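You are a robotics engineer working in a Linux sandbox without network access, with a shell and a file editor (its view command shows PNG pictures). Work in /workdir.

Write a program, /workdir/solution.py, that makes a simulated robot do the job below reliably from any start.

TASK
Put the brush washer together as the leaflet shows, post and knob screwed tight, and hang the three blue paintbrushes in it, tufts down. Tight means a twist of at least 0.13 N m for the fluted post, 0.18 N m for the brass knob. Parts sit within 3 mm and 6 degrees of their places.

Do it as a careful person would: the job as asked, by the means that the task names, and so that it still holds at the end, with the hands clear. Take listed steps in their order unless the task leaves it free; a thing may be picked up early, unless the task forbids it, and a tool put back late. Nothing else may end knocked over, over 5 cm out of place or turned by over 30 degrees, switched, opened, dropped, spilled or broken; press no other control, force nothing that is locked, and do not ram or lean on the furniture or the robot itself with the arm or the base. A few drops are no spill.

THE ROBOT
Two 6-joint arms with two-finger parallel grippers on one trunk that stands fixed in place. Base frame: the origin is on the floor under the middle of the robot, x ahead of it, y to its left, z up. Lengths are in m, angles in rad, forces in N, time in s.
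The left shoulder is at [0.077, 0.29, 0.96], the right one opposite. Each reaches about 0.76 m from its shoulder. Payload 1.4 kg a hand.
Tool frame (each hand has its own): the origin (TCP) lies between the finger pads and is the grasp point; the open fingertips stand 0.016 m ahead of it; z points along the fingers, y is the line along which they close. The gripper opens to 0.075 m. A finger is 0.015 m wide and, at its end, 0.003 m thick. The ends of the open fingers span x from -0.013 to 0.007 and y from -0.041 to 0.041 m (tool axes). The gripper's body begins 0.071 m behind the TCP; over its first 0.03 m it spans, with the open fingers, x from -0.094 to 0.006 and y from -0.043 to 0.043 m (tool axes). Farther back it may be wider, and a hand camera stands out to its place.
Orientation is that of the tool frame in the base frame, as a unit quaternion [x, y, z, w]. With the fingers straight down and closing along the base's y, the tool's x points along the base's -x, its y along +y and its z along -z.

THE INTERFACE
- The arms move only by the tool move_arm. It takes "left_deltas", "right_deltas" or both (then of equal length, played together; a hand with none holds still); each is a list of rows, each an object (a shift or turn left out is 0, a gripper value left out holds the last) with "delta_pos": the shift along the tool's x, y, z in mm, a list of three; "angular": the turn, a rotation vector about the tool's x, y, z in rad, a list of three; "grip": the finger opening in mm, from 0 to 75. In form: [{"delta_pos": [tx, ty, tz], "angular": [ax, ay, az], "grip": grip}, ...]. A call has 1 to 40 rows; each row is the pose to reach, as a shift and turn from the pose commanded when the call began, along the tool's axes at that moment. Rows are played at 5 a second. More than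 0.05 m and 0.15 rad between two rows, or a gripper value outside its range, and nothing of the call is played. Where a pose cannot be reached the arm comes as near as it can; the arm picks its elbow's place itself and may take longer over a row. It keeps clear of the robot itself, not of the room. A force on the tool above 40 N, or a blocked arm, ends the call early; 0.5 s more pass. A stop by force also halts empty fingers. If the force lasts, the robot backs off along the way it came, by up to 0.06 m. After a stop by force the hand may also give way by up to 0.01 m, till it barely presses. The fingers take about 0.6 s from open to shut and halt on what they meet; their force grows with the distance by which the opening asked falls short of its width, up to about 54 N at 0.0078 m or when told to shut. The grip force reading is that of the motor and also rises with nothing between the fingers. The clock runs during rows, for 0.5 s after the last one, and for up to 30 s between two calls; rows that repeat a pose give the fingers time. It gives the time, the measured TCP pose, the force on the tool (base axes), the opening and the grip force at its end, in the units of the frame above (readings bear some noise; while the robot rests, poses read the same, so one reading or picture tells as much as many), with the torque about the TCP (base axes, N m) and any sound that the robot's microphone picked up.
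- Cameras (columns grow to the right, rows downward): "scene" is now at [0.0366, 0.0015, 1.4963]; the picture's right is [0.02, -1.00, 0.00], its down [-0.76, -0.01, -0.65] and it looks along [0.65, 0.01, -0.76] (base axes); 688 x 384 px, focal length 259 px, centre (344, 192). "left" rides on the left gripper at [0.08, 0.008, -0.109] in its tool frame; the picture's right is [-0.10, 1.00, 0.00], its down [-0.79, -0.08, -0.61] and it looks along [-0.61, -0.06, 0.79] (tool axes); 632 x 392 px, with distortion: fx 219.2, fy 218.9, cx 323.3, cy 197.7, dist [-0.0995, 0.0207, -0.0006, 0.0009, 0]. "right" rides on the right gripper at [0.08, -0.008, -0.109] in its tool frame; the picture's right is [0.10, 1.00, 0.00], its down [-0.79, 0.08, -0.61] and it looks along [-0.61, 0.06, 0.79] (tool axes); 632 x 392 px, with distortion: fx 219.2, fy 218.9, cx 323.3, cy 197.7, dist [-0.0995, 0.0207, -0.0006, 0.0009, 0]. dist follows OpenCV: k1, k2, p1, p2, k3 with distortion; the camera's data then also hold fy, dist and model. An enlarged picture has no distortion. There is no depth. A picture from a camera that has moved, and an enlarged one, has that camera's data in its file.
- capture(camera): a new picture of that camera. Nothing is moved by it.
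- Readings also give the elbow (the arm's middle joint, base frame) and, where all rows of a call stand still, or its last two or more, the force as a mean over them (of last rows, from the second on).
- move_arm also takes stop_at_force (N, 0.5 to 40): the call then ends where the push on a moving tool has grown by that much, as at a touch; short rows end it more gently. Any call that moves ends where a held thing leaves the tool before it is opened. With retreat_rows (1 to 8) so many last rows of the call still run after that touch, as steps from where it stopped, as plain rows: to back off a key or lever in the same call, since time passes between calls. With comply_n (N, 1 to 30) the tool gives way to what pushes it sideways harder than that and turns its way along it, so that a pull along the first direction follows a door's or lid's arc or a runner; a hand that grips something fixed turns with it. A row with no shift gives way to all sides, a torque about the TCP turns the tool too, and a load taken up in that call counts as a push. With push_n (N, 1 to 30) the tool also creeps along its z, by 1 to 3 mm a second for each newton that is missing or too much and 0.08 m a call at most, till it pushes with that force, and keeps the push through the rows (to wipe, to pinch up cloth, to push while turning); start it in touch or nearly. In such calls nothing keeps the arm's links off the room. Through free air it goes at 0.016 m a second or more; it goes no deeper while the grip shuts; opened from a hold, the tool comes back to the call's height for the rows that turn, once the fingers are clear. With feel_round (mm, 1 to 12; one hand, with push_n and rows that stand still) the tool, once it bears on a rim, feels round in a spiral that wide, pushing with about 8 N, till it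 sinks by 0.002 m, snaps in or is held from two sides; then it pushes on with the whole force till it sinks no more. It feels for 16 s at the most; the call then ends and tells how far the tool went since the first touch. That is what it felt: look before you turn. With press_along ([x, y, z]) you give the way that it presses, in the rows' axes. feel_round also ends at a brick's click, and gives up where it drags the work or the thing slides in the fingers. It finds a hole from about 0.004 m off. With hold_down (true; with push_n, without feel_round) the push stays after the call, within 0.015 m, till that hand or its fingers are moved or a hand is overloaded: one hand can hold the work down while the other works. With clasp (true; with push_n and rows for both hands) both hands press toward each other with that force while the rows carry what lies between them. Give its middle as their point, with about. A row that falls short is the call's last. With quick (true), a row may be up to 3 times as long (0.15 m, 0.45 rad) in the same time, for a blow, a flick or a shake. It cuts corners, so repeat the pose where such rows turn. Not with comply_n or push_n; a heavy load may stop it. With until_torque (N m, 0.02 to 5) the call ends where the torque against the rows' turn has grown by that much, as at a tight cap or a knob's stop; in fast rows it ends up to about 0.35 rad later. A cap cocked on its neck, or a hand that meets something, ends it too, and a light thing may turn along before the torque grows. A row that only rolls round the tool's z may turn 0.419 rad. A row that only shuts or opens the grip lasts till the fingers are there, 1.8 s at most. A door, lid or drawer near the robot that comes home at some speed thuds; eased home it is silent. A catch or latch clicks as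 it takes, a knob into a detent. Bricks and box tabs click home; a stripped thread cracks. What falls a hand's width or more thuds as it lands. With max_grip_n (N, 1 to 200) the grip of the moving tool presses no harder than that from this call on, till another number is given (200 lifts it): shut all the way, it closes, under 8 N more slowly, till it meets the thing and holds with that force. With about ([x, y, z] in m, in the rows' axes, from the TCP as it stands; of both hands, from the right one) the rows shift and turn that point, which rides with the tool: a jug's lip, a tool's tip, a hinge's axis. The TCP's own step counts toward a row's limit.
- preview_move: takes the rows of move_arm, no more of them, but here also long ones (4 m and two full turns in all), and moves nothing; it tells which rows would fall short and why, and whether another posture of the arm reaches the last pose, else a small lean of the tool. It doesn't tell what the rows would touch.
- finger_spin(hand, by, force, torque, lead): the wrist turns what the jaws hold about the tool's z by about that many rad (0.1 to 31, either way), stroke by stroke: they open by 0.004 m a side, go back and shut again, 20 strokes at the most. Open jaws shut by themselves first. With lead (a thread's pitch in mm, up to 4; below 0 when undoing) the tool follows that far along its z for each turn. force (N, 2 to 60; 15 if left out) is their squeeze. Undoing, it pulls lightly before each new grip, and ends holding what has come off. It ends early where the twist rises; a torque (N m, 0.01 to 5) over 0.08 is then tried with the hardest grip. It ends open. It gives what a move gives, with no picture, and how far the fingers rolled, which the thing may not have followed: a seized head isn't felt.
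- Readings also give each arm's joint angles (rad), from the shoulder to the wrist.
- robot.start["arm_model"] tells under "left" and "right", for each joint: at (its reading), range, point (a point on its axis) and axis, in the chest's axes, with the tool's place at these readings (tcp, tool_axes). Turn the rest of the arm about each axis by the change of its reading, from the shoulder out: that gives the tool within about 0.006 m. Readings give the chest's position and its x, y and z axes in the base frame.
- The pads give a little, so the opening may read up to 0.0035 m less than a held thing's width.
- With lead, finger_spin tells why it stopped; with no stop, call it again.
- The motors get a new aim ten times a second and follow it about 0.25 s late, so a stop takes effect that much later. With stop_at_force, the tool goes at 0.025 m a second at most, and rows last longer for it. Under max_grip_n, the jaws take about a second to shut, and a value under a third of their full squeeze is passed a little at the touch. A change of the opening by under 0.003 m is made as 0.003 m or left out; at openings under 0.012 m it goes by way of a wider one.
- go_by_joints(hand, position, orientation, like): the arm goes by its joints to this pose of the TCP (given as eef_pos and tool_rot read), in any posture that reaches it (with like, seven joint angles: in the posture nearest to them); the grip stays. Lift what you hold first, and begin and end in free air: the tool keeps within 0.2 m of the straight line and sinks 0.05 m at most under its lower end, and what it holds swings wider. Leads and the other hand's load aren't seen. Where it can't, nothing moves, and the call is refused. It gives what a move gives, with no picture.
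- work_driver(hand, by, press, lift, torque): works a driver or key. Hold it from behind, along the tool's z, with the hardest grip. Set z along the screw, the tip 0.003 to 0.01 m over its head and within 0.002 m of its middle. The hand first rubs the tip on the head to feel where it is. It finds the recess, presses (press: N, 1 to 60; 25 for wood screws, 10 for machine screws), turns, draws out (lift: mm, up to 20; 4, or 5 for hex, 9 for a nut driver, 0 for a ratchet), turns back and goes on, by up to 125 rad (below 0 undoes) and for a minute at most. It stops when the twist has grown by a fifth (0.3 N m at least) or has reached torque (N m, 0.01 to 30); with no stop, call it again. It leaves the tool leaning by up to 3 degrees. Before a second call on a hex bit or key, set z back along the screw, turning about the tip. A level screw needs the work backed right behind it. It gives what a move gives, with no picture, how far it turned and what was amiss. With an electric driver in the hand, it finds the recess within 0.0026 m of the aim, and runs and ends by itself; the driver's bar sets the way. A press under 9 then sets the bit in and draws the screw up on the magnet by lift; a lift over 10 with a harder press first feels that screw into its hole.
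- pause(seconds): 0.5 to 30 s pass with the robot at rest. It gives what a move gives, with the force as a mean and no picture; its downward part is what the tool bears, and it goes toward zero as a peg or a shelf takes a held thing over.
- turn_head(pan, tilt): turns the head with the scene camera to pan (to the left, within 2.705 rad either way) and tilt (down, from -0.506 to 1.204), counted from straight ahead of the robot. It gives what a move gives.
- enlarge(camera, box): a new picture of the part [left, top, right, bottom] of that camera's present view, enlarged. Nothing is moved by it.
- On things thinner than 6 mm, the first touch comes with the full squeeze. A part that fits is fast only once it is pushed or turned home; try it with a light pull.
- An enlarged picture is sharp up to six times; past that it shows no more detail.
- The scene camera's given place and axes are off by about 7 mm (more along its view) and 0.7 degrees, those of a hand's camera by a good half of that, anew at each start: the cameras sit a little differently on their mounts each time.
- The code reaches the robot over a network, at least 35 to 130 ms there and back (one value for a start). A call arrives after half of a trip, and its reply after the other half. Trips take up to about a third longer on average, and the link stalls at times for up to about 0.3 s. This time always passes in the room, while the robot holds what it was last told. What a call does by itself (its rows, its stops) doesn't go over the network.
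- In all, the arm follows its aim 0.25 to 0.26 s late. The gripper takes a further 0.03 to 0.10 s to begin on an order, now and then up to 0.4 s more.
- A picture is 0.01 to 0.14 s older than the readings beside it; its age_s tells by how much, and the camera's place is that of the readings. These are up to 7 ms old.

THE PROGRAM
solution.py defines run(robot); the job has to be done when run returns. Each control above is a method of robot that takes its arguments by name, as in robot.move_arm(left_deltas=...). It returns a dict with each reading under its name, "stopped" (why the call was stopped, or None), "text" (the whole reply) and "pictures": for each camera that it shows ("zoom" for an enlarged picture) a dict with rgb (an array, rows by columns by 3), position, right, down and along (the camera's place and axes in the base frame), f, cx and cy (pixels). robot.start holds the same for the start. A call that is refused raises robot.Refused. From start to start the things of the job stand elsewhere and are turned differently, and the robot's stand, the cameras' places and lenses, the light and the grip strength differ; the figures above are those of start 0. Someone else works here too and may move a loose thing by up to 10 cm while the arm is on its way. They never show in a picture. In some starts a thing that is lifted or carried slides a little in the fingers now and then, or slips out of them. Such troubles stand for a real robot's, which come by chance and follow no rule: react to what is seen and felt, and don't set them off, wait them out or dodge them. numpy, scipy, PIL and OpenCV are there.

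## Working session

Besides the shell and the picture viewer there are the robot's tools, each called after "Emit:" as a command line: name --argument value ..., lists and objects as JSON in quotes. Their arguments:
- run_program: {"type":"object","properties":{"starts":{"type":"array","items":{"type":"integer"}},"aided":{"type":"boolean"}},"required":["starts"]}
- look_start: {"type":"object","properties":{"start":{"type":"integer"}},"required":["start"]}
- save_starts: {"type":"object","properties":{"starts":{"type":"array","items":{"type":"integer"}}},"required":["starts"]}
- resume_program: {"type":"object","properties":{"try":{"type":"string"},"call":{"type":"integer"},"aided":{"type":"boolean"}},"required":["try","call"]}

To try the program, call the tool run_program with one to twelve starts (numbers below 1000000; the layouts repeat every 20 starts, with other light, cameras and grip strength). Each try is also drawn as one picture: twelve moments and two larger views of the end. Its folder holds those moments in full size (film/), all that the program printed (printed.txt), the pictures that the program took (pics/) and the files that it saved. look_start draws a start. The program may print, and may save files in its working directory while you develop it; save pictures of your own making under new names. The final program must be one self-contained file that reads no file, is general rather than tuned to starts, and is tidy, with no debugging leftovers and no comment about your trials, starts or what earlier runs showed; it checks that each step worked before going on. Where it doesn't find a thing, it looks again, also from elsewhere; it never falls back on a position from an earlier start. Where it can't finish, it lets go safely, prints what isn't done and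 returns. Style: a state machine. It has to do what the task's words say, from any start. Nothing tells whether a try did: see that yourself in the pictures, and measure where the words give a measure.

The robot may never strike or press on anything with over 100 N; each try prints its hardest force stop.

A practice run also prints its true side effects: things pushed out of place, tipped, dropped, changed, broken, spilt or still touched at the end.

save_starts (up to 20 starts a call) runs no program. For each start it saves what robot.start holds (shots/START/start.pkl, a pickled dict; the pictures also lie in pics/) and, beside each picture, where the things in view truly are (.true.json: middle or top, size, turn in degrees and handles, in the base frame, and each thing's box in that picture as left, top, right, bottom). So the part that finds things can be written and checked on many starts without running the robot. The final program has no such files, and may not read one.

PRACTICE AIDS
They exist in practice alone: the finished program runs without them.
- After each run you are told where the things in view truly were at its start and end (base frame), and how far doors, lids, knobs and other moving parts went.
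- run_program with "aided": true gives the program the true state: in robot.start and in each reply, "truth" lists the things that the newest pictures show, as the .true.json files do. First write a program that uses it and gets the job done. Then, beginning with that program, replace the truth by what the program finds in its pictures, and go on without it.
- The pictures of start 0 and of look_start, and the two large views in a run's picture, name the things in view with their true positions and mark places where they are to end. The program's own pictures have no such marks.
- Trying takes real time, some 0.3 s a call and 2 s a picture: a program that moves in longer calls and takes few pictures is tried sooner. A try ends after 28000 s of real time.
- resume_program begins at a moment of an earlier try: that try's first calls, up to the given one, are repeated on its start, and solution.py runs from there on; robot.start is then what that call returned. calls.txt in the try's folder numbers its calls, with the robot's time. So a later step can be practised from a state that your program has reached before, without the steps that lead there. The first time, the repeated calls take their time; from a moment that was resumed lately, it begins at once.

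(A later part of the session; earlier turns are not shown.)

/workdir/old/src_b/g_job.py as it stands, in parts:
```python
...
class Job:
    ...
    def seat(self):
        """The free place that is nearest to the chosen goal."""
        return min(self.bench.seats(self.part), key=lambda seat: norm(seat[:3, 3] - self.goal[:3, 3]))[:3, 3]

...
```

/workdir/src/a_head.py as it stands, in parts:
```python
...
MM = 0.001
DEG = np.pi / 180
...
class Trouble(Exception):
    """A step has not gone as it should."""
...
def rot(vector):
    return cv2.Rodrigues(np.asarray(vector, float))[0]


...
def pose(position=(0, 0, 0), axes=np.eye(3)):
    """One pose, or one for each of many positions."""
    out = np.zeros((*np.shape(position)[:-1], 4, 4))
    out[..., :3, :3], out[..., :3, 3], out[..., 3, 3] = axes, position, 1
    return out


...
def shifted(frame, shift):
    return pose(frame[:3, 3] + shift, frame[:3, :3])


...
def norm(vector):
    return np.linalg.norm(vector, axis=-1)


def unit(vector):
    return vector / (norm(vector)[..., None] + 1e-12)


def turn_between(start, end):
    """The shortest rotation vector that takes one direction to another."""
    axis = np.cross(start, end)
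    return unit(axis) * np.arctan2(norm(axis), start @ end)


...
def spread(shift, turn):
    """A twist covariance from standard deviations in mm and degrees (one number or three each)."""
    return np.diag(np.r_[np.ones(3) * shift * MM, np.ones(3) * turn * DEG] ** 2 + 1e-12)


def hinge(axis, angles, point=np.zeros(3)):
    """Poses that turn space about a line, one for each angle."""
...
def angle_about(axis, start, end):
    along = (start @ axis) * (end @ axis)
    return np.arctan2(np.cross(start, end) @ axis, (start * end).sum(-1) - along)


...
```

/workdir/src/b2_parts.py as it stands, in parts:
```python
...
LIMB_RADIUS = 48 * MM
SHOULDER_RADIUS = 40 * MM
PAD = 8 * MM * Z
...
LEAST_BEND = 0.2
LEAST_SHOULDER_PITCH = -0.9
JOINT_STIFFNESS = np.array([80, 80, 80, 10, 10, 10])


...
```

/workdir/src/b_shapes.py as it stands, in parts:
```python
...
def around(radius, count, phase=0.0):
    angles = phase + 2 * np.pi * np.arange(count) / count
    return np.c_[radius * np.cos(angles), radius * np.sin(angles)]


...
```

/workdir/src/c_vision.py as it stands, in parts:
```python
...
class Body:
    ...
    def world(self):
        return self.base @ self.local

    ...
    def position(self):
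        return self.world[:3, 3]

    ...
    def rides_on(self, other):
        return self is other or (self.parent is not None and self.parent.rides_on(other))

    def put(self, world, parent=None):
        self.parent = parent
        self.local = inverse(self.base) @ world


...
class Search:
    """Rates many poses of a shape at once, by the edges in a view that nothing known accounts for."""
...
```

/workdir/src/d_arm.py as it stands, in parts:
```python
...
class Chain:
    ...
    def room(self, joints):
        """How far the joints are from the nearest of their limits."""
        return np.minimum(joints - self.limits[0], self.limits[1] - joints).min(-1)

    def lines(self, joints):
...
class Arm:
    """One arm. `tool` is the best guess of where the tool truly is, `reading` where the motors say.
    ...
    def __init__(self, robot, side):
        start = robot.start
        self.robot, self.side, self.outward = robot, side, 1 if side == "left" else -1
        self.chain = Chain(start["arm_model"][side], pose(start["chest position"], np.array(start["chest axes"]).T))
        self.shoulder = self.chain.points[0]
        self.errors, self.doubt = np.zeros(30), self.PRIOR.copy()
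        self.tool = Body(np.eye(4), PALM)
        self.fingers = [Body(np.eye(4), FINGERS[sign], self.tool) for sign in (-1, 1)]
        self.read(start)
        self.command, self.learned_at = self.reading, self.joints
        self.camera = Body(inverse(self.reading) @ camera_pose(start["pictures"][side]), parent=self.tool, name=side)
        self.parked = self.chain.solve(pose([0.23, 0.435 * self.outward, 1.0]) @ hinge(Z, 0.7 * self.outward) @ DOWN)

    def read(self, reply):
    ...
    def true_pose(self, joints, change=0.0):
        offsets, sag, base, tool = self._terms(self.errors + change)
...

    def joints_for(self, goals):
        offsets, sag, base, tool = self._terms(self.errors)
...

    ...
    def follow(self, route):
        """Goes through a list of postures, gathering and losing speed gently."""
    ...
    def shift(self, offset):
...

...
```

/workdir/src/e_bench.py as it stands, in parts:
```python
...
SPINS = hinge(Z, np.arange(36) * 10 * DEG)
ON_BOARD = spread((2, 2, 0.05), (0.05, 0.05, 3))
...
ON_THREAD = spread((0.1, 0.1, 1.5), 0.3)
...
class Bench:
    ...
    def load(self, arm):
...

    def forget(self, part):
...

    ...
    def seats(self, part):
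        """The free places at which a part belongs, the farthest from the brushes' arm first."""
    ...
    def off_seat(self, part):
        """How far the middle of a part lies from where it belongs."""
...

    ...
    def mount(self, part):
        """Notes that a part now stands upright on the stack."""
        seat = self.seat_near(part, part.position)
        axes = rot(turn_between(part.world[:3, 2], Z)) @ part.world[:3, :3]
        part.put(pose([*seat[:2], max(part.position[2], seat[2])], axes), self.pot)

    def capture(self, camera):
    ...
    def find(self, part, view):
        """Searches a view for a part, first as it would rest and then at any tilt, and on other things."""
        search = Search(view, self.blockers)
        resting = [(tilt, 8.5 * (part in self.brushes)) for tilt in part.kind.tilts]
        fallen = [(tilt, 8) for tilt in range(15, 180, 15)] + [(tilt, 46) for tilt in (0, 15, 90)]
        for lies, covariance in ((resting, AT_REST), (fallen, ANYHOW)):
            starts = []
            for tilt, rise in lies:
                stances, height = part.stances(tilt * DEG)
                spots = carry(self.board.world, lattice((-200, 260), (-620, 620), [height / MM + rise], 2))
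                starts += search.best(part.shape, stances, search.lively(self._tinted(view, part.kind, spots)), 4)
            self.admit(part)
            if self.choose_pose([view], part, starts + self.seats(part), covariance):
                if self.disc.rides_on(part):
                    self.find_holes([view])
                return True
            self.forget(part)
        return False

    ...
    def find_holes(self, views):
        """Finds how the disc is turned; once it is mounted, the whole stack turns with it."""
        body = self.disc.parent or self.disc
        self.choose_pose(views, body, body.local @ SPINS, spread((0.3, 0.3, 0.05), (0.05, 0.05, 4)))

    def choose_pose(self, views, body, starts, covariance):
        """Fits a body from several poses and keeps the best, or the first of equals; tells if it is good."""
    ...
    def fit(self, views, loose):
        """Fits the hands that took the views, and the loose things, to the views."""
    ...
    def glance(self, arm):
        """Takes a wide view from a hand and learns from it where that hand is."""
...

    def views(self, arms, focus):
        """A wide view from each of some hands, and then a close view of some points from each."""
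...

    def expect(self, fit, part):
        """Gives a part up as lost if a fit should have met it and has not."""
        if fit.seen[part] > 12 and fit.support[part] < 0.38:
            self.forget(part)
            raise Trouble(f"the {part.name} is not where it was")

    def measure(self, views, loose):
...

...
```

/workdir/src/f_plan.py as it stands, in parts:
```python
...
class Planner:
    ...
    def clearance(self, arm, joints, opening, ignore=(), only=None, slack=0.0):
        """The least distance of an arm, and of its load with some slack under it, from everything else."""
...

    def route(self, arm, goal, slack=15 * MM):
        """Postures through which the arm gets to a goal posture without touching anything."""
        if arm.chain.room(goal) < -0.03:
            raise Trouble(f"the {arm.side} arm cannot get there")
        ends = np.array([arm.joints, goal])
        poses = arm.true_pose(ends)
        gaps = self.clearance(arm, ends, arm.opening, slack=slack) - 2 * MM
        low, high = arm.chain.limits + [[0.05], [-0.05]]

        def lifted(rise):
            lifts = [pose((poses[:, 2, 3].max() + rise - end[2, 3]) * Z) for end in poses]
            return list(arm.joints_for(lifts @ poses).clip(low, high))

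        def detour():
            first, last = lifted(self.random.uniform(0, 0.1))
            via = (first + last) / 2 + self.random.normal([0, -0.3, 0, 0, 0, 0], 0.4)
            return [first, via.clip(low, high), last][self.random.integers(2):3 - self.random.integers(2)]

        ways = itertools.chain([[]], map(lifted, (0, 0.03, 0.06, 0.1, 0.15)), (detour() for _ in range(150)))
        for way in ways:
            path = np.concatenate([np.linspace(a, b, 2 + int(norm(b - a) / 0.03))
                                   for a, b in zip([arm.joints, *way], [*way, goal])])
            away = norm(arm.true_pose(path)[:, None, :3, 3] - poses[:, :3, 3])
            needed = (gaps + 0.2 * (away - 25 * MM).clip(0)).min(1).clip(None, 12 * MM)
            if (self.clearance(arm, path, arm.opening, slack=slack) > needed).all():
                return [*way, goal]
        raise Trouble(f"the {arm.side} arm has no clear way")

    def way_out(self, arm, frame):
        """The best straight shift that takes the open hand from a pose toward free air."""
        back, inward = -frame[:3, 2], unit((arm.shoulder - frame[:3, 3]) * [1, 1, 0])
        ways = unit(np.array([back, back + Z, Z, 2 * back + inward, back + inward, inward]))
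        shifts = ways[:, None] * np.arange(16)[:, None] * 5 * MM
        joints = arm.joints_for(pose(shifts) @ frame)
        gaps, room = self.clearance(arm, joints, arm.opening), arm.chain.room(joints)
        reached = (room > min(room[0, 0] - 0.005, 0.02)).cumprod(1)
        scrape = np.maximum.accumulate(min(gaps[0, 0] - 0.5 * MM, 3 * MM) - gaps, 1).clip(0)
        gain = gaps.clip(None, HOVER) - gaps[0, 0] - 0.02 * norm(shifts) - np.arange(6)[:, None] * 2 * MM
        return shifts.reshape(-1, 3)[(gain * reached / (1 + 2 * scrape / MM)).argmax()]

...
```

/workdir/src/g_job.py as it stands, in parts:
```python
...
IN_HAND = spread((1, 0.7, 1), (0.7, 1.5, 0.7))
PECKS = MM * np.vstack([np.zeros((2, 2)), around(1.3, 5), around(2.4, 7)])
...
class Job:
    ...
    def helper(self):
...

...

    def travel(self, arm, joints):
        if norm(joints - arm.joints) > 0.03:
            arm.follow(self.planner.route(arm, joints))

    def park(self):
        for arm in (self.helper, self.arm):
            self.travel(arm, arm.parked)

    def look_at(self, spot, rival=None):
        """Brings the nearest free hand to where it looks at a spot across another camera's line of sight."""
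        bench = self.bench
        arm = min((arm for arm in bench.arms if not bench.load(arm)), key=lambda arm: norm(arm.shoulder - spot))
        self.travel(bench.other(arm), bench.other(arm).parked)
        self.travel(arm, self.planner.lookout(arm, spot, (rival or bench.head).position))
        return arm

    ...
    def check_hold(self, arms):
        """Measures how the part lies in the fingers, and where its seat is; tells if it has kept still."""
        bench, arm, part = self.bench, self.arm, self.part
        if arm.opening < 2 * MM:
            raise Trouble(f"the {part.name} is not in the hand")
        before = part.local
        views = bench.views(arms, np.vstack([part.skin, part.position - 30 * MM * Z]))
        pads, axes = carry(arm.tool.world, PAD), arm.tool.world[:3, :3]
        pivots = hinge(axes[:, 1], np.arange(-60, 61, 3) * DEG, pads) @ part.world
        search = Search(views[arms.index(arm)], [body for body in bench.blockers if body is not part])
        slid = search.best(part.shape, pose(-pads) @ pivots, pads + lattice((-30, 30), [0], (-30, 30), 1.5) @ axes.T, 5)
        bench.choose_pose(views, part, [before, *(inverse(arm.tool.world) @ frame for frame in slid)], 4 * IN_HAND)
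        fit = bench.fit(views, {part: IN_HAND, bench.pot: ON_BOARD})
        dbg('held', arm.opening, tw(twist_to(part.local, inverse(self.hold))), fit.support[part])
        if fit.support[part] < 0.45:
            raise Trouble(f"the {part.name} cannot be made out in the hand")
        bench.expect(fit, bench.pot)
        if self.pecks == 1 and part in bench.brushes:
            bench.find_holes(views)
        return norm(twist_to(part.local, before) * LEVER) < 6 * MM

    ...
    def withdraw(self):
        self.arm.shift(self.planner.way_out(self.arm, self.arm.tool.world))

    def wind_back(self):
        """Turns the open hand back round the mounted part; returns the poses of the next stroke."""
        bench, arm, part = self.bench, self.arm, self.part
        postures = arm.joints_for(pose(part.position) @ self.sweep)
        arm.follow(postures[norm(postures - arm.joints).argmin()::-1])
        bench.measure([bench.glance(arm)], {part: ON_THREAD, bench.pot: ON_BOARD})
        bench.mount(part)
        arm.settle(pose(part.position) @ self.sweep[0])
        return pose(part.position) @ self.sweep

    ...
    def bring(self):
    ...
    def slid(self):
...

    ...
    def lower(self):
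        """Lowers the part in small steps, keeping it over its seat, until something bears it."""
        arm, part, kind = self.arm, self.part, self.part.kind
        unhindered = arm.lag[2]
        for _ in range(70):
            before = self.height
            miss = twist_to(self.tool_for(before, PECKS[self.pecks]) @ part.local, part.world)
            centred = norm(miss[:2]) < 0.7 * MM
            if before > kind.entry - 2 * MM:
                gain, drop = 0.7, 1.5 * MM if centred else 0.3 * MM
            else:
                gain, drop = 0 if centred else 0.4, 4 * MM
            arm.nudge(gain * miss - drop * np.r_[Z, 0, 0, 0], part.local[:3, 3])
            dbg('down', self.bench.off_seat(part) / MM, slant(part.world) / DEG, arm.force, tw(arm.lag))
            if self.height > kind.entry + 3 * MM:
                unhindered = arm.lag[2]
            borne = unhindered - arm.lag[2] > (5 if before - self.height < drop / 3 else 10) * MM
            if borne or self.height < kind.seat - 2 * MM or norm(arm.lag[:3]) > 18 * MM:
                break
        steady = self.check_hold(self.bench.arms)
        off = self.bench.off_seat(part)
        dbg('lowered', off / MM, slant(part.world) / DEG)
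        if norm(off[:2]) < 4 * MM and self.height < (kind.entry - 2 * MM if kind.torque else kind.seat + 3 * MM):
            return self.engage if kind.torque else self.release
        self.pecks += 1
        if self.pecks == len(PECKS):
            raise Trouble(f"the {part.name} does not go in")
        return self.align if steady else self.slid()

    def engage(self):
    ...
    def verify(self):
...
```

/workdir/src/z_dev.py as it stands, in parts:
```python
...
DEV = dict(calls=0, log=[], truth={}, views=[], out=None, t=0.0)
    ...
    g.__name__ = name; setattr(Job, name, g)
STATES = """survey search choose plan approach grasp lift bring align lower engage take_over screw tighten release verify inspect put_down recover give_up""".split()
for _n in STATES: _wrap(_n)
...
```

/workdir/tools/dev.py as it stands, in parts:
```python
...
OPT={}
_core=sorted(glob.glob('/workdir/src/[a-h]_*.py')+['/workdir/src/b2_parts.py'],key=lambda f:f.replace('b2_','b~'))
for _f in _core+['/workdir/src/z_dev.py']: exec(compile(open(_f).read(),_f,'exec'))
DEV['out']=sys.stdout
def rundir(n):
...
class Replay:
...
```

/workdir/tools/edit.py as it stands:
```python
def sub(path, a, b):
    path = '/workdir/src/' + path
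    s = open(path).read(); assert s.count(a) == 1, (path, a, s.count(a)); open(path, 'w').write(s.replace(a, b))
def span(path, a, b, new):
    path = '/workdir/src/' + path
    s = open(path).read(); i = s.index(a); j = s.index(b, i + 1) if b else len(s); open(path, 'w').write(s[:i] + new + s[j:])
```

```bash
cd /workdir && cat > /tmp/e3.py <<'EOF'
exec(open('/workdir/tools/edit.py').read())
# wrist must stay ahead of the shoulder
sub('b2_parts.py', 'LEAST_SHOULDER_PITCH = -0.9\n', 'LEAST_SHOULDER_PITCH = -0.9\nLEAST_WRIST_REACH = 70 * MM\n')
sub('b2_parts.py', 'SHOULDER_RADIUS = 40 * MM', 'SHOULDER_RADIUS = 58 * MM')
sub('d_arm.py', '''        """How far the joints are from the nearest of their limits."""
        return np.minimum(joints - self.limits[0], self.limits[1] - joints).min(-1)
''', '''        """How far (in rad) the joints are from their limits, and the wrist from lying over the shoulder."""
        links = self.links(joints)
        ahead = links[0][..., :3, :3] @ np.cross(self.axes[1], self.axes[0])
        reach = (((links[3] @ np.r_[self.wrist, 1])[..., :3] - self.points[0]) * ahead).sum(-1)
        inside = np.minimum(joints - self.limits[0], self.limits[1] - joints).min(-1)
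        return np.minimum(inside, (reach - LEAST_WRIST_REACH) / norm(self.fore))
''')
sub('d_arm.py', 'self.shoulder = self.chain.points[0]', 'self.shoulder = np.r_[self.chain.points[0, :2], self.chain.points[1, 2]]')
# routes
span('f_plan.py', '    def route(self', '    def way_out', '''    def route(self, arm, goal, detours=200, slack=15 * MM):
        """Postures through which the arm gets to a goal posture without touching anything, or None."""
        ends = np.array([arm.joints, goal])
        poses = arm.true_pose(ends)
        gaps = self.clearance(arm, ends, arm.opening, slack=slack) - 2 * MM
        least_room = min(*arm.chain.room(ends), 0) - 0.01
        low, high = arm.chain.limits + [[0.05], [-0.05]]

        def lifted(rise):
            lifts = [pose((poses[:, 2, 3].max() + rise - end[2, 3]) * Z) for end in poses]
            return list(arm.joints_for(lifts @ poses).clip(low, high))

        def detour():
            first, last = lifted(self.random.uniform(0, 0.1))
            via = (first + last) / 2 + self.random.normal([0, -0.3, 0, 0, 0, 0], 0.4)
            return [first, via.clip(low, high), last][self.random.integers(2):3 - self.random.integers(2)]

        def path(way):
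            return np.concatenate([np.linspace(a, b, 2 + int(norm(b - a) / 0.03))
                                   for a, b in zip([arm.joints, *way], [*way, goal])])

        def clear(postures):
            away = norm(arm.true_pose(postures)[:, None, :3, 3] - poses[:, :3, 3])
            needed = (gaps + 0.2 * (away - 25 * MM).clip(0)).min(1).clip(None, 12 * MM)
            return ((arm.chain.room(postures) > least_room).all()
                    and (self.clearance(arm, postures, arm.opening, slack=slack) > needed).all())

        def ways():
            yield from [[], *map(lifted, (0, 0.03, 0.06, 0.1, 0.15))]
            yield from sorted((detour() for _ in range(detours)), key=lambda way: len(path(way)))

        return next(([*way, goal] for way in ways() if clear(path(way)[::6]) and clear(path(way))), None)

''')
span('g_job.py', '    def travel(self', '    def look_at', '''    def travel(self, arm, joints):
        if norm(joints - arm.joints) > 0.03:
            route = arm.chain.room(joints) > -0.03 and self.planner.route(arm, joints)
            if not route:
                raise Trouble(f"the {arm.side} arm has no clear way")
            arm.follow(route)

    def park(self):
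        """Takes both arms out of the way, the helper first unless it would need a detour."""
        helper_first = self.planner.route(self.helper, self.helper.parked, detours=0)
        for arm in (self.helper, self.arm) if helper_first else (self.arm, self.helper):
            self.travel(arm, arm.parked)

''')
sub('g_job.py', '''        self.arm.shift(self.planner.way_out(self.arm, self.arm.tool.world))
''', '''        """Takes the open hand into free air, in two straight moves where one does not get it there."""
        arm = self.arm
        arm.shift(self.planner.way_out(arm, arm.tool.world))
        if self.planner.clearance(arm, arm.joints, arm.opening) < 15 * MM:
            arm.shift(self.planner.way_out(arm, arm.tool.world))
''')
# holes
sub('g_job.py', '''        if self.pecks == 1 and part in bench.brushes:
            bench.find_holes(views)
''', '')
sub('g_job.py', '''        self.pecks += 1
        if self.pecks == len(PECKS):
            raise Trouble(f"the {part.name} does not go in")
        return self.align if steady else self.slid()
''', '''        return self.retry if steady else self.slid()

    def retry(self):
        """Sets out to try a little aside; a part is drawn clear before it goes any farther sideways."""
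        bench, part = self.bench, self.part
        self.pecks += 1
        if self.pecks == len(PECKS):
            raise Trouble(f"the {part.name} does not go in")
        if self.pecks == 1 and part in bench.brushes:
            bench.find_holes(bench.views(bench.arms, bench.disc.skin))
        return self.align if norm(bench.off_seat(part)[:2]) < 6 * MM else self.slid()
''')
sub('z_dev.py', 'lower engage', 'lower retry engage')
sub('e_bench.py', '''        """Finds how the disc is turned; once it is mounted, the whole stack turns with it."""
        body = self.disc.parent or self.disc
        self.choose_pose(views, body, body.local @ SPINS, spread((0.3, 0.3, 0.05), (0.05, 0.05, 4)))
''', '''        """Finds the least turn that matches the disc's holes; once it is mounted, the stack turns with it."""
        body = self.disc.parent or self.disc
        turns = hinge(Z, np.array(sorted(range(-56, 57, 8), key=abs)) * DEG)
        self.choose_pose(views, body, body.local @ turns, spread((0.3, 0.3, 0.05), (0.05, 0.05, 4)))
''')
sub('e_bench.py', '''            if self.choose_pose([view], part, starts + self.seats(part), covariance):
''', '''            starts = [tipped(known_as, start[:3, 3], start[:3, 2]) for start in starts + self.seats(part)]
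            if self.choose_pose([view], part, starts, covariance):
''')
sub('e_bench.py', '''        search = Search(view, self.blockers)
        resting''', '''        search, known_as = Search(view, self.blockers), part.world
        resting''')
sub('e_bench.py', '''        axes = rot(turn_between(part.world[:3, 2], Z)) @ part.world[:3, :3]
        part.put(pose([*seat[:2], max(part.position[2], seat[2])], axes), self.pot)
''', '''        part.put(tipped(part.world, [*seat[:2], max(part.position[2], seat[2])], Z), self.pot)
''')
sub('a_head.py', '''    axis = np.cross(start, end)
    return unit(axis) * np.arctan2(norm(axis), start @ end)
''', '''    return Rotation.align_vectors([end], [start])[0].as_rotvec()


def tipped(frame, position, axis):
    """The pose moved to a position, and turned by the least that has its z along an axis."""
    return pose(position, rot(turn_between(frame[:3, 2], axis)) @ frame[:3, :3])
''')
# alarms
span('e_bench.py', '    def expect(self', '            self.forget(part)\n            raise', '''    def expect(self, fit, part):
        """Gives a part up as lost if a fit should have met it, with what it carries, and has not."""
        seen, support = np.array([(fit.seen[body], fit.support[body]) for body in fit.bodies if body.rides_on(part)]).T
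        if seen.sum() > 12 and seen @ support < 0.4 * seen.sum():
''')
sub('g_job.py', '''        bench.measure([bench.glance(arm)], {part: ON_THREAD, bench.pot: ON_BOARD})
''', '''        bench.expect(bench.fit([bench.glance(arm)], {part: ON_THREAD, bench.pot: ON_BOARD}), bench.pot)
''')
EOF
python3 /tmp/e3.py && python3 - <<'EOF'
import scipy; print(scipy.__version__)
exec(open('/workdir/tools/dev.py').read())
import warnings; warnings.simplefilter('error')
for a,b in ((Z,Z),(Z,-Z),(X,-X),(X,Y),(unit(np.array([1,2,3.])),Z),(unit(np.array([1e-9,0,-1.])),Z)): v=turn_between(a,b); print(v, rot(v)@a-b)
EOF
tail -3 src/b2_parts.py | cat -A | tail -3 | cut -c1-60; head -2 src/c_vision.py
```

```text
1.16.1
[0. 0. 0.] [0. 0. 0.]
[0.   3.14 0.  ] [0. 0. 0.]
[0.   0.   3.14] [0. 0. 0.]
[0.   0.   1.57] [0. 0. 0.]
[ 0.57 -0.29  0.  ] [-0.  0. -0.]
[ 0.   -3.14  0.  ] [ 0.  0. -0.]
    ("knob", KNOB, [0, 90], BRASS, 0.18, (8, 7, 0.5, 28, 132
    *[("brush", BRUSH, [90], BLUE, None, (115, 1.5, 73, 16, 
$
# ---------------------------------------------------------------------------------------------
# Pictures, and the fitting of outlines to their edges
```

```bash
cd /workdir && echo >> src/b2_parts.py && cat tools/yaws.py && cat > /tmp/r8.py <<'EOF'
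exec(open('/workdir/tools/dev.py').read())
def fix(job):
    for a in job.bench.arms: a.shoulder=np.r_[a.chain.points[0,:2],a.chain.points[1,2]]
    return job
def follow(arm,route):
    L=sum(norm(b-a) for a,b in zip([arm.joints,*route],route)); print('   ',arm.side,len(route),round(L,2),'direct',round(norm(route[-1]-arm.joints),2),'top',round(arm.true_pose(np.array(route))[:,2,3].max(),2),end=';')
    arm.joints=route[-1]; arm.tool.local=arm.true_pose(arm.joints)
Arm.follow=follow
for r in ('25.208','23.37','23.24','25.217','23.28'):
    d=rundir(r)
    for f in sorted(glob.glob(d+'/st/*_plan.pkl'))[1:]:
        job=fix(load(f)); t=time.time(); print(r,f[-13:],end='')
        try: job.park()
        except Trouble as e: print(e,end='')
        print(f' {time.time()-t:.1f}s')
EOF
python3 /tmp/r8.py
```

```text
exec(open('/workdir/tools/dev.py').read())
for n in sys.argv[1:]:
    d=rundir(n); log=pickle.load(open(d+'/log.pkl','rb')); st=dict(sorted((int(os.path.basename(f)[:4]),os.path.basename(f)[5:-4]) for f in glob.glob(d+'/st/*')))
    first=min(k for k,v in st.items() if v=='tighten'); last={}; state=''; out=[]
    for k,(nm,kw,r) in enumerate(log):
        state=st.get(k-1,state)
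        if k<first-4: continue
        T={t['name'].split()[-1]:int(t['yaw']) for t in r.get('truth') or [] if t['name'].split()[-1] in ('pot','sieve','post','disc','knob')}
        ch={a:b for a,b in T.items() if last.get(a)!=b}; last.update(T)
        if nm=='move_arm' and (set(ch)-{'knob','disc'} or (state=='tighten' and ch)):
            s='left' if 'left_deltas' in kw else 'right'; out.append(f"{k}{state[:3]} M{r[s+'_moment'][2]} F{r[s+'_contact_force'][2]:.0f} "+' '.join(f'{a[:3]}{b}' for a,b in ch.items()))
    print(n,' | '.join(out))
25.208 0081_plan.pkl    right 1 1.62 direct 1.62 top 1.0;the left arm has no clear way 0.1s
25.208 0233_plan.pklthe left arm has no clear way 0.0s
25.208 0291_plan.pklthe left arm has no clear way 0.2s
23.37 0083_plan.pkl    right 1 1.68 direct 1.68 top 1.0;the left arm has no clear way 0.1s
23.37 0260_plan.pklthe left arm has no clear way 0.0s
23.37 0313_plan.pklthe left arm has no clear way 0.1s
23.37 0326_plan.pkl 0.0s
23.37 0527_plan.pklthe left arm has no clear way 0.0s
23.37 0601_plan.pklthe left arm has no clear way 0.0s
23.37 0667_plan.pkl    right 1 2.78 direct 2.78 top 1.0;the left arm has no clear way 0.1s
23.24 0056_plan.pklthe left arm has no clear way 0.1s
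23.24 0108_plan.pkl    right 1 2.5 direct 2.5 top 1.0;the left arm has no clear way 0.1s
23.24 0268_plan.pklthe left arm has no clear way 0.0s
23.24 0318_plan.pklthe left arm has no clear way 0.1s
23.24 0507_plan.pklthe left arm has no clear way 0.0s
23.24 0567_plan.pklthe left arm has no clear way 0.0s
23.24 0579_plan.pkl 0.0s
23.24 0646_plan.pklthe left arm has no clear way 0.0s
25.217 0085_plan.pkl    right 1 1.63 direct 1.63 top 1.0;the left arm has no clear way 0.0s
25.217 0238_plan.pklthe left arm has no clear way 0.0s
25.217 0294_plan.pklthe left arm has no clear way 0.1s
25.217 0488_plan.pklthe left arm has no clear way 0.0s
25.217 0552_plan.pklthe left arm has no clear way 0.0s
25.217 0621_plan.pkl    right 1 2.8 direct 2.8 top 1.0;the left arm has no clear way 0.1s
23.28 0090_plan.pkl    right 1 1.61 direct 1.61 top 1.0;the left arm has no clear way 0.0s
23.28 0246_plan.pklthe left arm has no clear way 0.0s
23.28 0298_plan.pkl    right 1 2.33 direct 2.33 top 1.0;the left arm has no clear way 0.1s
23.28 0503_plan.pkl    right 1 1.71 direct 1.71 top 1.0; 0.0s
23.28 0568_plan.pklthe left arm has no clear way 0.0s
23.28 0632_plan.pklthe left arm has no clear way 0.0s
```

```bash
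cd /workdir && python3 - <<'EOF'
exec(open('/workdir/tools/edit.py').read())
sub('d_arm.py', 'np.cross(self.axes[1], self.axes[0])', 'unit((self.wrist - self.points[0]) * [1, 1, 0])')
EOF
python3 /tmp/r8.py
```

```text
25.208 0081_plan.pkl    left 1 2.53 direct 2.53 top 1.0;    right 1 1.62 direct 1.62 top 1.0; 0.1s
25.208 0233_plan.pkl    left 2 2.87 direct 2.66 top 1.06; 0.6s
25.208 0291_plan.pkl    left 1 1.88 direct 1.88 top 1.0;    right 1 2.34 direct 2.34 top 1.0; 0.2s
23.37 0083_plan.pkl    right 1 1.68 direct 1.68 top 1.0;    left 1 2.62 direct 2.62 top 1.0; 0.1s
23.37 0260_plan.pkl    left 1 2.25 direct 2.25 top 1.0; 0.1s
23.37 0313_plan.pkl    left 1 1.8 direct 1.8 top 1.0;    right 1 2.26 direct 2.26 top 1.0; 0.1s
23.37 0326_plan.pkl 0.0s
23.37 0527_plan.pkl    left 1 2.29 direct 2.29 top 1.0; 0.1s
23.37 0601_plan.pkl    left 1 1.86 direct 1.86 top 1.0;    right 3 3.07 direct 2.74 top 1.0; 0.1s
23.37 0667_plan.pkl    left 1 2.39 direct 2.39 top 1.0;    right 1 2.78 direct 2.78 top 1.0; 0.1s
23.24 0056_plan.pkl    left 3 2.76 direct 2.17 top 1.0; 0.1s
23.24 0108_plan.pkl    right 1 2.5 direct 2.5 top 1.0;    left 1 1.84 direct 1.84 top 1.0; 0.1s
23.24 0268_plan.pkl    left 1 1.99 direct 1.99 top 1.0; 0.1s
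23.24 0318_plan.pkl    left 1 1.72 direct 1.72 top 1.0;    right 1 2.47 direct 2.47 top 1.0; 0.1s
23.24 0507_plan.pkl    left 1 1.99 direct 1.99 top 1.0; 0.1s
23.24 0567_plan.pkl    left 1 1.87 direct 1.87 top 1.0;the right arm has no clear way 1.9s
23.24 0579_plan.pkl 0.0s
23.24 0646_plan.pkl    left 1 2.38 direct 2.38 top 1.0;    right 1 2.55 direct 2.55 top 1.0; 0.1s
25.217 0085_plan.pkl    right 1 1.63 direct 1.63 top 1.0;    left 1 2.61 direct 2.61 top 1.0; 0.1s
25.217 0238_plan.pkl    left 1 2.26 direct 2.26 top 1.0; 0.1s
25.217 0294_plan.pkl    left 1 1.81 direct 1.81 top 1.0;    right 1 2.37 direct 2.37 top 1.0; 0.1s
25.217 0488_plan.pkl    left 1 2.28 direct 2.28 top 1.0; 0.1s
25.217 0552_plan.pkl    left 1 1.89 direct 1.89 top 1.0;    right 3 3.01 direct 2.66 top 1.0; 0.1s
25.217 0621_plan.pkl    left 1 2.35 direct 2.35 top 1.0;    right 1 2.8 direct 2.8 top 1.0; 0.1s
23.28 0090_plan.pkl    right 1 1.61 direct 1.61 top 1.0;    left 1 2.56 direct 2.56 top 1.0; 0.2s
23.28 0246_plan.pkl    left 3 2.73 direct 2.64 top 1.0; 0.1s
23.28 0298_plan.pkl    right 1 2.33 direct 2.33 top 1.0;    left 1 1.91 direct 1.91 top 1.0; 0.1s
23.28 0503_plan.pkl    right 1 1.71 direct 1.71 top 1.0; 0.0s
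23.28 0568_plan.pkl    left 1 1.89 direct 1.89 top 1.0;    right 3 2.9 direct 2.63 top 1.0; 0.1s
23.28 0632_plan.pkl    left 1 2.37 direct 2.37 top 1.0;    right 1 2.63 direct 2.63 top 1.0; 0.1s
```

```bash
cd /workdir && cat > /tmp/r9.py <<'EOF'
exec(open('/tmp/r8.py').read().split("for r in")[0])
Job.check_hold=lambda s,a: True
DEV['out']=open('/dev/null','w')
import types
os.makedirs('/tmp/w/st',exist_ok=True); os.chdir('/tmp/w')
for r in ('25.208','23.37','23.24','23.28','25.202'):
    d=rundir(r)
    for f in sorted(glob.glob(d+'/st/*_bring.pkl')):
        job=fix(load(f)); t=time.time(); print(r,job.part.name,end='')
        try: job.bring()
        except Trouble as e: print(e,end='')
        o=job.helper.camera.position-job.part.position; o2=job.arm.camera.position-job.part.position
        print(f' {time.time()-t:.1f}s', np.round(o/MM), 'across',round(angle_about(Z,o,o2)/DEG))
EOF
python3 /tmp/r9.py > /tmp/o9.txt &
cat > /tmp/r10.py <<'EOF'
exec(open('/workdir/tools/dev.py').read())
DEV['out']=open('/dev/null','w'); os.makedirs('/tmp/w2/st',exist_ok=True); os.chdir('/tmp/w2')
rng=np.random.default_rng(1)
for r in ('25.202','23.55','23.20','23.37'):
    d=rundir(r); rob=Replay(r)
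    for f in sorted(glob.glob(d+'/st/*_verify.pkl')):
        n=int(f[-15:-11]); job=load(f,rob)
        if job.part.name=='knob':
            out=[]
            for off in (0,25,50,-40):
                rob.at=n; job=load(f,rob); b=job.bench; b.pot.local=b.pot.local@hinge(Z,off*DEG); job.verify()
                t=[t for k in range(n,n+3) for t in rob.log[k][2].get('truth') or [] if 'disc' in t['name']][-1]
                out.append(round((np.arctan2(b.disc.world[1,0],b.disc.world[0,0])/DEG-t['yaw']+60)%120-60,1))
            print(r,'yaw err',*out)
    for f in sorted(glob.glob(d+'/st/*_align.pkl'))[::2]:
        n=int(f[-14:-10]); out=[]
        for dist in (0,10,20,40,80):
            rob.at=n-4; job=load(f,rob); b=job.bench; b.pot.local=shifted(b.pot.local,[*around(dist*MM,1,rng.uniform(0,7))[0],0]); p0=load(f,rob).bench.pot.position
            views=b.views(b.arms,job.part.skin); fit=b.fit(views,{job.part:IN_HAND,b.pot:ON_BOARD})
            s,u=np.array([(fit.seen[x],fit.support[x]) for x in b.stack]).T
            out.append(f'{dist}: {s@u/max(s.sum(),1):.2f} (pot {fit.support[b.pot]:.2f}, err {norm(b.pot.position-p0)/MM:.0f})')
        print(r,job.part.name,*out)
EOF
python3 /tmp/r10.py; wait; cat /tmp/o9.txt
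```

```text
25.202 yaw err 29.5 29.4 29.3 29.6
25.202 sieve 0: 0.84 (pot 0.84, err 0) 10: 0.47 (pot 0.47, err 3) 20: 0.19 (pot 0.19, err 26) 40: 0.19 (pot 0.19, err 36) 80: 0.07 (pot 0.07, err 81)
25.202 disc 0: 0.80 (pot 0.84, err 0) 10: 0.49 (pot 0.51, err 2) 20: 0.20 (pot 0.14, err 18) 40: 0.13 (pot 0.11, err 38) 80: 0.10 (pot 0.06, err 82)
25.202 knob 0: 0.88 (pot 0.70, err 0) 10: 0.88 (pot 0.72, err 0) 20: 0.16 (pot 0.21, err 16) 40: 0.11 (pot 0.10, err 41) 80: 0.09 (pot 0.15, err 83)
25.202 brush 0: 0.84 (pot 0.66, err 0) 10: 0.83 (pot 0.57, err 1) 20: 0.20 (pot 0.09, err 20) 40: 0.24 (pot 0.08, err 35) 80: 0.15 (pot 0.19, err 83)
23.55 yaw err 30.2 30.7 30.2 30.3
23.55 sieve 0: 0.85 (pot 0.85, err 0) 10: 0.84 (pot 0.84, err 0) 20: 0.27 (pot 0.27, err 19) 40: 0.21 (pot 0.21, err 34) 80: 0.11 (pot 0.11, err 78)
23.55 disc 0: 0.78 (pot 0.67, err 0) 10: 0.79 (pot 0.70, err 1) 20: 0.18 (pot 0.13, err 21) 40: 0.15 (pot 0.12, err 41) 80: 0.15 (pot 0.08, err 79)
23.55 brush 0: 0.81 (pot 0.74, err 0) 10: 0.81 (pot 0.75, err 0) 20: 0.30 (pot 0.15, err 19) 40: 0.24 (pot 0.20, err 41) 80: 0.20 (pot 0.21, err 83)
23.55 brush 0: 0.83 (pot 0.81, err 0) 10: 0.82 (pot 0.82, err 0) 20: 0.23 (pot 0.20, err 20) 40: 0.16 (pot 0.19, err 43) 80: 0.10 (pot 0.06, err 75)
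23.55 brush 0: 0.81 (pot 0.81, err 0) 10: 0.81 (pot 0.80, err 0) 20: 0.21 (pot 0.18, err 20) 40: 0.23 (pot 0.19, err 43) 80: 0.12 (pot 0.14, err 82)
23.55 brush 0: 0.80 (pot 0.81, err 0) 10: 0.87 (pot 0.79, err 0) 20: 0.23 (pot 0.21, err 19) 40: 0.17 (pot 0.13, err 43) 80: 0.13 (pot 0.17, err 82)
23.55 brush 0: 0.81 (pot 0.80, err 0) 10: 0.81 (pot 0.79, err 0) 20: 0.29 (pot 0.25, err 16) 40: 0.17 (pot 0.12, err 36) 80: 0.20 (pot 0.19, err 79)
23.55 brush 0: 0.81 (pot 0.80, err 0) 10: 0.81 (pot 0.81, err 0) 20: 0.18 (pot 0.12, err 21) 40: 0.20 (pot 0.14, err 40) 80: 0.24 (pot 0.18, err 77)
23.55 brush 0: 0.79 (pot 0.81, err 0) 10: 0.78 (pot 0.81, err 0) 20: 0.29 (pot 0.19, err 19) 40: 0.21 (pot 0.15, err 44) 80: 0.15 (pot 0.18, err 75)
23.55 brush 0: 0.77 (pot 0.70, err 0) 10: 0.76 (pot 0.70, err 1) 20: 0.26 (pot 0.16, err 18) 40: 0.19 (pot 0.14, err 40) 80: 0.12 (pot 0.04, err 83)
23.55 brush 0: 0.82 (pot 0.79, err 0) 10: 0.83 (pot 0.80, err 0) 20: 0.18 (pot 0.12, err 20) 40: 0.17 (pot 0.15, err 37) 80: 0.18 (pot 0.17, err 76)
23.55 brush 0: 0.82 (pot 0.79, err 0) 10: 0.82 (pot 0.80, err 0) 20: 0.21 (pot 0.12, err 20) 40: 0.16 (pot 0.11, err 41) 80: 0.10 (pot 0.06, err 83)
23.55 brush 0: 0.80 (pot 0.79, err 0) 10: 0.79 (pot 0.77, err 0) 20: 0.28 (pot 0.20, err 17) 40: 0.18 (pot 0.08, err 38) 80: 0.11 (pot 0.14, err 79)
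23.55 brush 0: 0.81 (pot 0.78, err 0) 10: 0.81 (pot 0.77, err 0) 20: 0.30 (pot 0.25, err 16) 40: 0.21 (pot 0.13, err 44) 80: 0.22 (pot 0.12, err 79)
23.55 brush 0: 0.81 (pot 0.76, err 0) 10: 0.81 (pot 0.74, err 0) 20: 0.21 (pot 0.13, err 21) 40: 0.18 (pot 0.09, err 37) 80: 0.21 (pot 0.10, err 85)
23.55 brush 0: 0.82 (pot 0.81, err 0) 10: 0.81 (pot 0.81, err 0) 20: 0.23 (pot 0.15, err 19) 40: 0.16 (pot 0.11, err 38) 80: 0.11 (pot 0.05, err 81)
23.55 brush 0: 0.81 (pot 0.83, err 0) 10: 0.75 (pot 0.80, err 1) 20: 0.20 (pot 0.17, err 25) 40: 0.24 (pot 0.08, err 40) 80: 0.09 (pot 0.05, err 80)
23.55 brush 0: 0.78 (pot 0.84, err 0) 10: 0.78 (pot 0.84, err 0) 20: 0.33 (pot 0.20, err 19) 40: 0.26 (pot 0.20, err 39) 80: 0.15 (pot 0.13, err 77)
23.55 brush 0: 0.79 (pot 0.82, err 0) 10: 0.79 (pot 0.83, err 1) 20: 0.37 (pot 0.14, err 16) 40: 0.20 (pot 0.10, err 36) 80: 0.22 (pot 0.14, err 75)
23.55 brush 0: 0.80 (pot 0.79, err 0) 10: 0.79 (pot 0.80, err 0) 20: 0.35 (pot 0.07, err 18) 40: 0.31 (pot 0.16, err 35) 80: 0.12 (pot 0.08, err 82)
23.55 brush 0: 0.80 (pot 0.82, err 0) 10: 0.81 (pot 0.84, err 0) 20: 0.37 (pot 0.24, err 12) 40: 0.28 (pot 0.10, err 38) 80: 0.13 (pot 0.16, err 76)
23.55 brush 0: 0.80 (pot 0.82, err 0) 10: 0.81 (pot 0.81, err 0) 20: 0.34 (pot 0.28, err 17) 40: 0.29 (pot 0.16, err 39) 80: 0.16 (pot 0.07, err 78)
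23.55 brush 0: 0.81 (pot 0.84, err 0) 10: 0.81 (pot 0.84, err 0) 20: 0.43 (pot 0.21, err 13) 40: 0.20 (pot 0.08, err 36) 80: 0.19 (pot 0.29, err 79)
23.55 brush 0: 0.83 (pot 0.84, err 0) 10: 0.83 (pot 0.84, err 0) 20: 0.22 (pot 0.19, err 20) 40: 0.27 (pot 0.15, err 33) 80: 0.19 (pot 0.00, err 78)
23.55 brush 0: 0.79 (pot 0.82, err 0) 10: 0.79 (pot 0.83, err 0) 20: 0.40 (pot 0.14, err 14) 40: 0.24 (pot 0.15, err 36) 80: 0.15 (pot 0.00, err 80)
23.55 brush 0: 0.81 (pot 0.83, err 0) 10: 0.81 (pot 0.82, err 1) 20: 0.24 (pot 0.13, err 21) 40: 0.21 (pot 0.26, err 42) 80: 0.18 (pot 0.18, err 78)
23.55 brush 0: 0.78 (pot 0.83, err 0) 10: 0.79 (pot 0.82, err 0) 20: 0.37 (pot 0.12, err 16) 40: 0.18 (pot 0.25, err 40) 80: 0.20 (pot 0.09, err 82)
23.55 brush 0: 0.81 (pot 0.82, err 0) 10: 0.81 (pot 0.79, err 0) 20: 0.40 (pot 0.10, err 17) 40: 0.26 (pot 0.16, err 44) 80: 0.17 (pot 0.28, err 71)
23.55 brush 0: 0.80 (pot 0.81, err 0) 10: 0.79 (pot 0.86, err 1) 20: 0.24 (pot 0.12, err 21) 40: 0.25 (pot 0.12, err 34) 80: 0.24 (pot 0.08, err 75)
23.55 brush 0: 0.81 (pot 0.83, err 0) 10: 0.82 (pot 0.83, err 0) 20: 0.36 (pot 0.20, err 16) 40: 0.28 (pot 0.11, err 35) 80: 0.18 (pot 0.11, err 76)
23.55 brush 0: 0.85 (pot 0.81, err 0) 10: 0.86 (pot 0.80, err 0) 20: 0.28 (pot 0.14, err 24) 40: 0.30 (pot 0.10, err 38) 80: 0.16 (pot 0.18, err 80)
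23.55 brush 0: 0.85 (pot 0.85, err 0) 10: 0.47 (pot 0.25, err 12) 20: 0.42 (pot 0.34, err 17) 40: 0.32 (pot 0.15, err 37) 80: 0.29 (pot 0.05, err 78)
23.55 brush 0: 0.78 (pot 0.80, err 0) 10: 0.80 (pot 0.82, err 0) 20: 0.46 (pot 0.20, err 12) 40: 0.28 (pot 0.17, err 38) 80: 0.22 (pot 0.07, err 88)
23.55 brush 0: 0.84 (pot 0.84, err 0) 10: 0.85 (pot 0.84, err 1) 20: 0.38 (pot 0.02, err 16) 40: 0.20 (pot 0.20, err 42) 80: 0.27 (pot 0.19, err 83)
23.55 brush 0: 0.84 (pot 0.82, err 0) 10: 0.90 (pot 0.81, err 0) 20: 0.39 (pot 0.10, err 16) 40: 0.28 (pot 0.24, err 42) 80: 0.20 (pot 0.09, err 83)
23.55 brush 0: 0.85 (pot 0.82, err 0) 10: 0.86 (pot 0.83, err 1) 20: 0.47 (pot 0.38, err 14) 40: 0.33 (pot 0.20, err 42) 80: 0.38 (pot 0.21, err 81)
23.55 brush 0: 0.86 (pot 0.82, err 0) 10: 0.87 (pot 0.82, err 0) 20: 0.33 (pot 0.17, err 21) 40: 0.33 (pot 0.14, err 38) 80: 0.19 (pot 0.03, err 81)
23.55 brush 0: 0.83 (pot 0.82, err 0) 10: 0.82 (pot 0.81, err 0) 20: 0.28 (pot 0.07, err 24) 40: 0.18 (pot 0.24, err 37) 80: 0.25 (pot 0.06, err 83)
23.55 brush 0: 0.84 (pot 0.85, err 0) 10: 0.83 (pot 0.85, err 1) 20: 0.46 (pot 0.38, err 14) 40: 0.26 (pot 0.22, err 43) 80: 0.28 (pot 0.11, err 79)
23.55 brush 0: 0.85 (pot 0.86, err 0) 10: 0.85 (pot 0.83, err 0) 20: 0.35 (pot 0.23, err 22) 40: 0.38 (pot 0.25, err 35) 80: 0.26 (pot 0.31, err 81)
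23.55 brush 0: 0.83 (pot 0.85, err 0) 10: 0.46 (pot 0.25, err 12) 20: 0.37 (pot 0.23, err 19) 40: 0.26 (pot 0.25, err 42) 80: 0.34 (pot 0.19, err 78)
23.55 brush 0: 0.87 (pot 0.82, err 0) 10: 0.87 (pot 0.82, err 1) 20: 0.38 (pot 0.20, err 18) 40: 0.30 (pot 0.19, err 39) 80: 0.42 (pot 0.15, err 74)
23.55 brush 0: 0.85 (pot 0.85, err 0) 10: 0.87 (pot 0.86, err 0) 20: 0.41 (pot 0.32, err 17) 40: 0.30 (pot 0.19, err 40) 80: 0.13 (pot 0.06, err 79)
23.55 brush 0: 0.87 (pot 0.82, err 0) 10: 0.93 (pot 0.86, err 1) 20: 0.37 (pot 0.23, err 19) 40: 0.30 (pot 0.18, err 36) 80: 0.16 (pot 0.06, err 81)
23.55 brush 0: 0.84 (pot 0.83, err 0) 10: 0.84 (pot 0.83, err 0) 20: 0.34 (pot 0.34, err 12) 40: 0.23 (pot 0.13, err 39) 80: 0.19 (pot 0.07, err 82)
23.55 brush 0: 0.86 (pot 0.81, err 0) 10: 0.87 (pot 0.80, err 0) 20: 0.33 (pot 0.24, err 23) 40: 0.32 (pot 0.15, err 43) 80: 0.28 (pot 0.05, err 83)
23.55 brush 0: 0.88 (pot 0.81, err 0) 10: 0.44 (pot 0.26, err 12) 20: 0.39 (pot 0.14, err 18) 40: 0.33 (pot 0.14, err 43) 80: 0.33 (pot 0.12, err 82)
23.55 brush 0: 0.91 (pot 0.77, err 0) 10: 0.93 (pot 0.82, err 1) 20: 0.31 (pot 0.17, err 23) 40: 0.34 (pot 0.14, err 41) 80: 0.24 (pot 0.07, err 82)
23.55 brush 0: 0.85 (pot 0.62, err 0) 10: 0.85 (pot 0.64, err 0) 20: 0.21 (pot 0.17, err 21) 40: 0.25 (pot 0.02, err 38) 80: 0.17 (pot 0.13, err 81)
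23.20 yaw err 30.6 30.1 29.5 -26.8
23.20 sieve 0: 0.84 (pot 0.84, err 0) 10: 0.85 (pot 0.85, err 0) 20: 0.15 (pot 0.15, err 26) 40: 0.11 (pot 0.11, err 44) 80: 0.08 (pot 0.08, err 77)
23.20 disc 0: 0.77 (pot 0.71, err 0) 10: 0.29 (pot 0.21, err 8) 20: 0.19 (pot 0.18, err 20) 40: 0.14 (pot 0.14, err 40) 80: 0.12 (pot 0.20, err 81)
23.20 knob 0: 0.85 (pot 0.67, err 0) 10: 0.86 (pot 0.67, err 0) 20: 0.13 (pot 0.13, err 22) 40: 0.09 (pot 0.12, err 39) 80: 0.08 (pot 0.08, err 83)
23.20 brush 0: 0.82 (pot 0.72, err 0) 10: 0.82 (pot 0.69, err 0) 20: 0.27 (pot 0.14, err 16) 40: 0.19 (pot 0.10, err 36) 80: 0.12 (pot 0.10, err 83)
23.37 yaw err 30.5 30.5 30.2 30.3
23.37 sieve 0: 0.86 (pot 0.86, err 0) 10: 0.66 (pot 0.66, err 1) 20: 0.17 (pot 0.17, err 25) 40: 0.10 (pot 0.10, err 42) 80: 0.07 (pot 0.07, err 79)
23.37 disc 0: 0.76 (pot 0.79, err 0) 10: 0.76 (pot 0.81, err 0) 20: 0.27 (pot 0.16, err 20) 40: 0.17 (pot 0.08, err 40) 80: 0.10 (pot 0.10, err 81)
23.37 brush 0: 0.84 (pot 0.79, err 0) 10: 0.84 (pot 0.74, err 1) 20: 0.23 (pot 0.26, err 19) 40: 0.20 (pot 0.01, err 40) 80: 0.21 (pot 0.05, err 82)
23.37 brush 0: 0.89 (pot 0.66, err 0) 10: 0.90 (pot 0.66, err 1) 20: 0.24 (pot 0.16, err 20) 40: 0.15 (pot 0.08, err 40) 80: 0.16 (pot 0.13, err 83)
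25.208 sieve    right 3 1.0 direct 0.76 top 0.84;    left 1 2.51 direct 2.51 top 0.86; 0.7s [-151.  180.   38.] across 88
25.208 post    left 3 2.41 direct 2.14 top 0.87;    right 1 2.12 direct 2.12 top 0.86; 0.9s [ -80. -221.   38.] across -90
25.208 disc    left 3 1.69 direct 1.02 top 0.95;    right 2 2.58 direct 2.28 top 1.03; 1.2s [-221.  -80.   38.] across -80
25.208 disc    right 2 2.66 direct 2.35 top 1.04;    left 1 0.32 direct 0.32 top 0.92;    right 2 2.53 direct 2.3 top 0.94; 1.6s [-221.  -80.   38.] across -83
23.37 sieve    right 3 1.24 direct 0.94 top 0.84;    left 2 3.05 direct 2.59 top 1.03; 1.4s [-151.  180.   38.] across 94
23.37 post    left 3 2.34 direct 2.01 top 0.87;    right 1 2.21 direct 2.21 top 0.86; 0.9s [ -80. -221.   38.] across -91
23.37 disc    left 3 1.79 direct 1.11 top 0.95;    right 2 2.59 direct 2.26 top 1.03; 1.0s [-204. -118.   38.] across -92
23.37 knob    left 3 2.03 direct 1.59 top 0.92;    right 1 1.82 direct 1.82 top 0.94; 0.8s [ -80. -221.   38.] across -91
23.37 brush    right 3 3.51 direct 2.24 top 1.02;    left 1 1.89 direct 1.89 top 0.92; 1.1s [ 41. 232.  38.] across 93
23.37 brush    right 3 3.28 direct 2.11 top 0.99;    left 1 2.4 direct 2.4 top 0.92; 0.8s [-180.  151.   38.] across 93
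23.37 brush    right 3 3.43 direct 2.32 top 0.99;    left 1 2.19 direct 2.19 top 0.92; 1.0s [-80. 221.  38.] across 93
23.24 sieve    right 3 0.93 direct 0.64 top 0.84;    left 1 2.47 direct 2.47 top 0.85; 0.9s [-118.  204.   38.] across 108
23.24 sieve    left 3 1.11 direct 0.87 top 0.84;    right 1 2.5 direct 2.5 top 0.86; 1.0s [-151. -180.   38.] across -98
23.24 post    left 3 1.69 direct 1.37 top 0.87;    right 1 2.28 direct 2.28 top 0.86; 0.7s [ -80. -221.   38.] across -88
23.24 disc    left 3 2.19 direct 1.43 top 0.95;    right 2 2.96 direct 2.49 top 1.0; 1.3s [-232.  -41.   38.] across -88
23.24 knob    left 3 2.97 direct 2.37 top 0.92;    right 2 2.98 direct 2.79 top 0.99; 1.3s [-232.  -41.   38.] across -110
23.24 brush    right 3 3.13 direct 1.94 top 1.02;    left 1 1.87 direct 1.87 top 0.91; 0.8s [ -0. 235.  38.] across 88
23.24 brush    right 3 3.04 direct 2.05 top 0.99;    left 1 2.38 direct 2.38 top 0.91; 1.0s [-180.  151.   38.] across 98
23.24 brush    right 3 4.28 direct 2.34 top 1.11;    left 1 2.24 direct 2.24 top 0.91; 0.9s [-118.  204.   38.] across 108
23.28 sieve    right 3 0.98 direct 0.75 top 0.84;    left 1 2.54 direct 2.54 top 0.86; 0.9s [-151.  180.   38.] across 88
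23.28 post    left 3 2.4 direct 2.13 top 0.86;    right 1 2.12 direct 2.12 top 0.86; 0.9s [ -80. -221.   38.] across -91
23.28 disc    left 3 1.65 direct 1.0 top 0.95;    right 1 2.32 direct 2.32 top 0.94; 0.6s [-221.  -80.   38.] across -82
23.28 knob    left 3 1.98 direct 1.66 top 0.92;    right 1 1.73 direct 1.73 top 0.94; 0.6s [ -80. -221.   38.] across -91
23.28 brush    right 3 3.48 direct 2.2 top 1.02;    left 1 1.9 direct 1.9 top 0.91; 0.7s [ 41. 232.  38.] across 88
23.28 brush    right 3 3.48 direct 2.32 top 0.99;    left 1 2.38 direct 2.38 top 0.91; 0.8s [-180.  151.   38.] across 97
23.28 brush    right 3 4.27 direct 2.2 top 1.06;    left 1 2.36 direct 2.36 top 0.93; 0.9s [-208.   76.   83.] across 98
25.202 sieve    right 3 1.32 direct 1.11 top 0.84;    left 1 2.36 direct 2.36 top 0.86; 0.7s [-151.  180.   38.] across 93
25.202 post    left 3 1.76 direct 1.51 top 0.86;    right 1 2.02 direct 2.02 top 0.86; 0.7s [ -41. -232.   38.] across -93
25.202 disc    left 3 2.12 direct 1.39 top 0.95;    right 3 2.34 direct 2.22 top 1.0; 0.7s [-221.  -80.   38.] across -93
25.202 disc    right 3 2.35 direct 2.23 top 1.0;    left 1 0.09 direct 0.09 top 0.92;    right 2 2.61 direct 2.28 top 0.97; 1.0s [-232.  -41.   38.] across -87
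25.202 knob    left 3 2.32 direct 1.86 top 0.92;    right 1 1.76 direct 1.76 top 0.94; 0.6s [ -80. -221.   38.] across -84
25.202 brush    right 3 3.46 direct 2.22 top 0.99;    left 1 1.76 direct 1.76 top 0.91; 0.7s [ 41. 232.  38.] across 93
25.202 brush    right 3 3.66 direct 2.25 top 0.99;    left 1 2.16 direct 2.16 top 0.91; 0.8s [-180.  151.   38.] across 93
25.202 brush    right 3 4.28 direct 2.53 top 1.11;    left 1 1.97 direct 1.97 top 0.91; 0.9s [-80. 221.  38.] across 93
```

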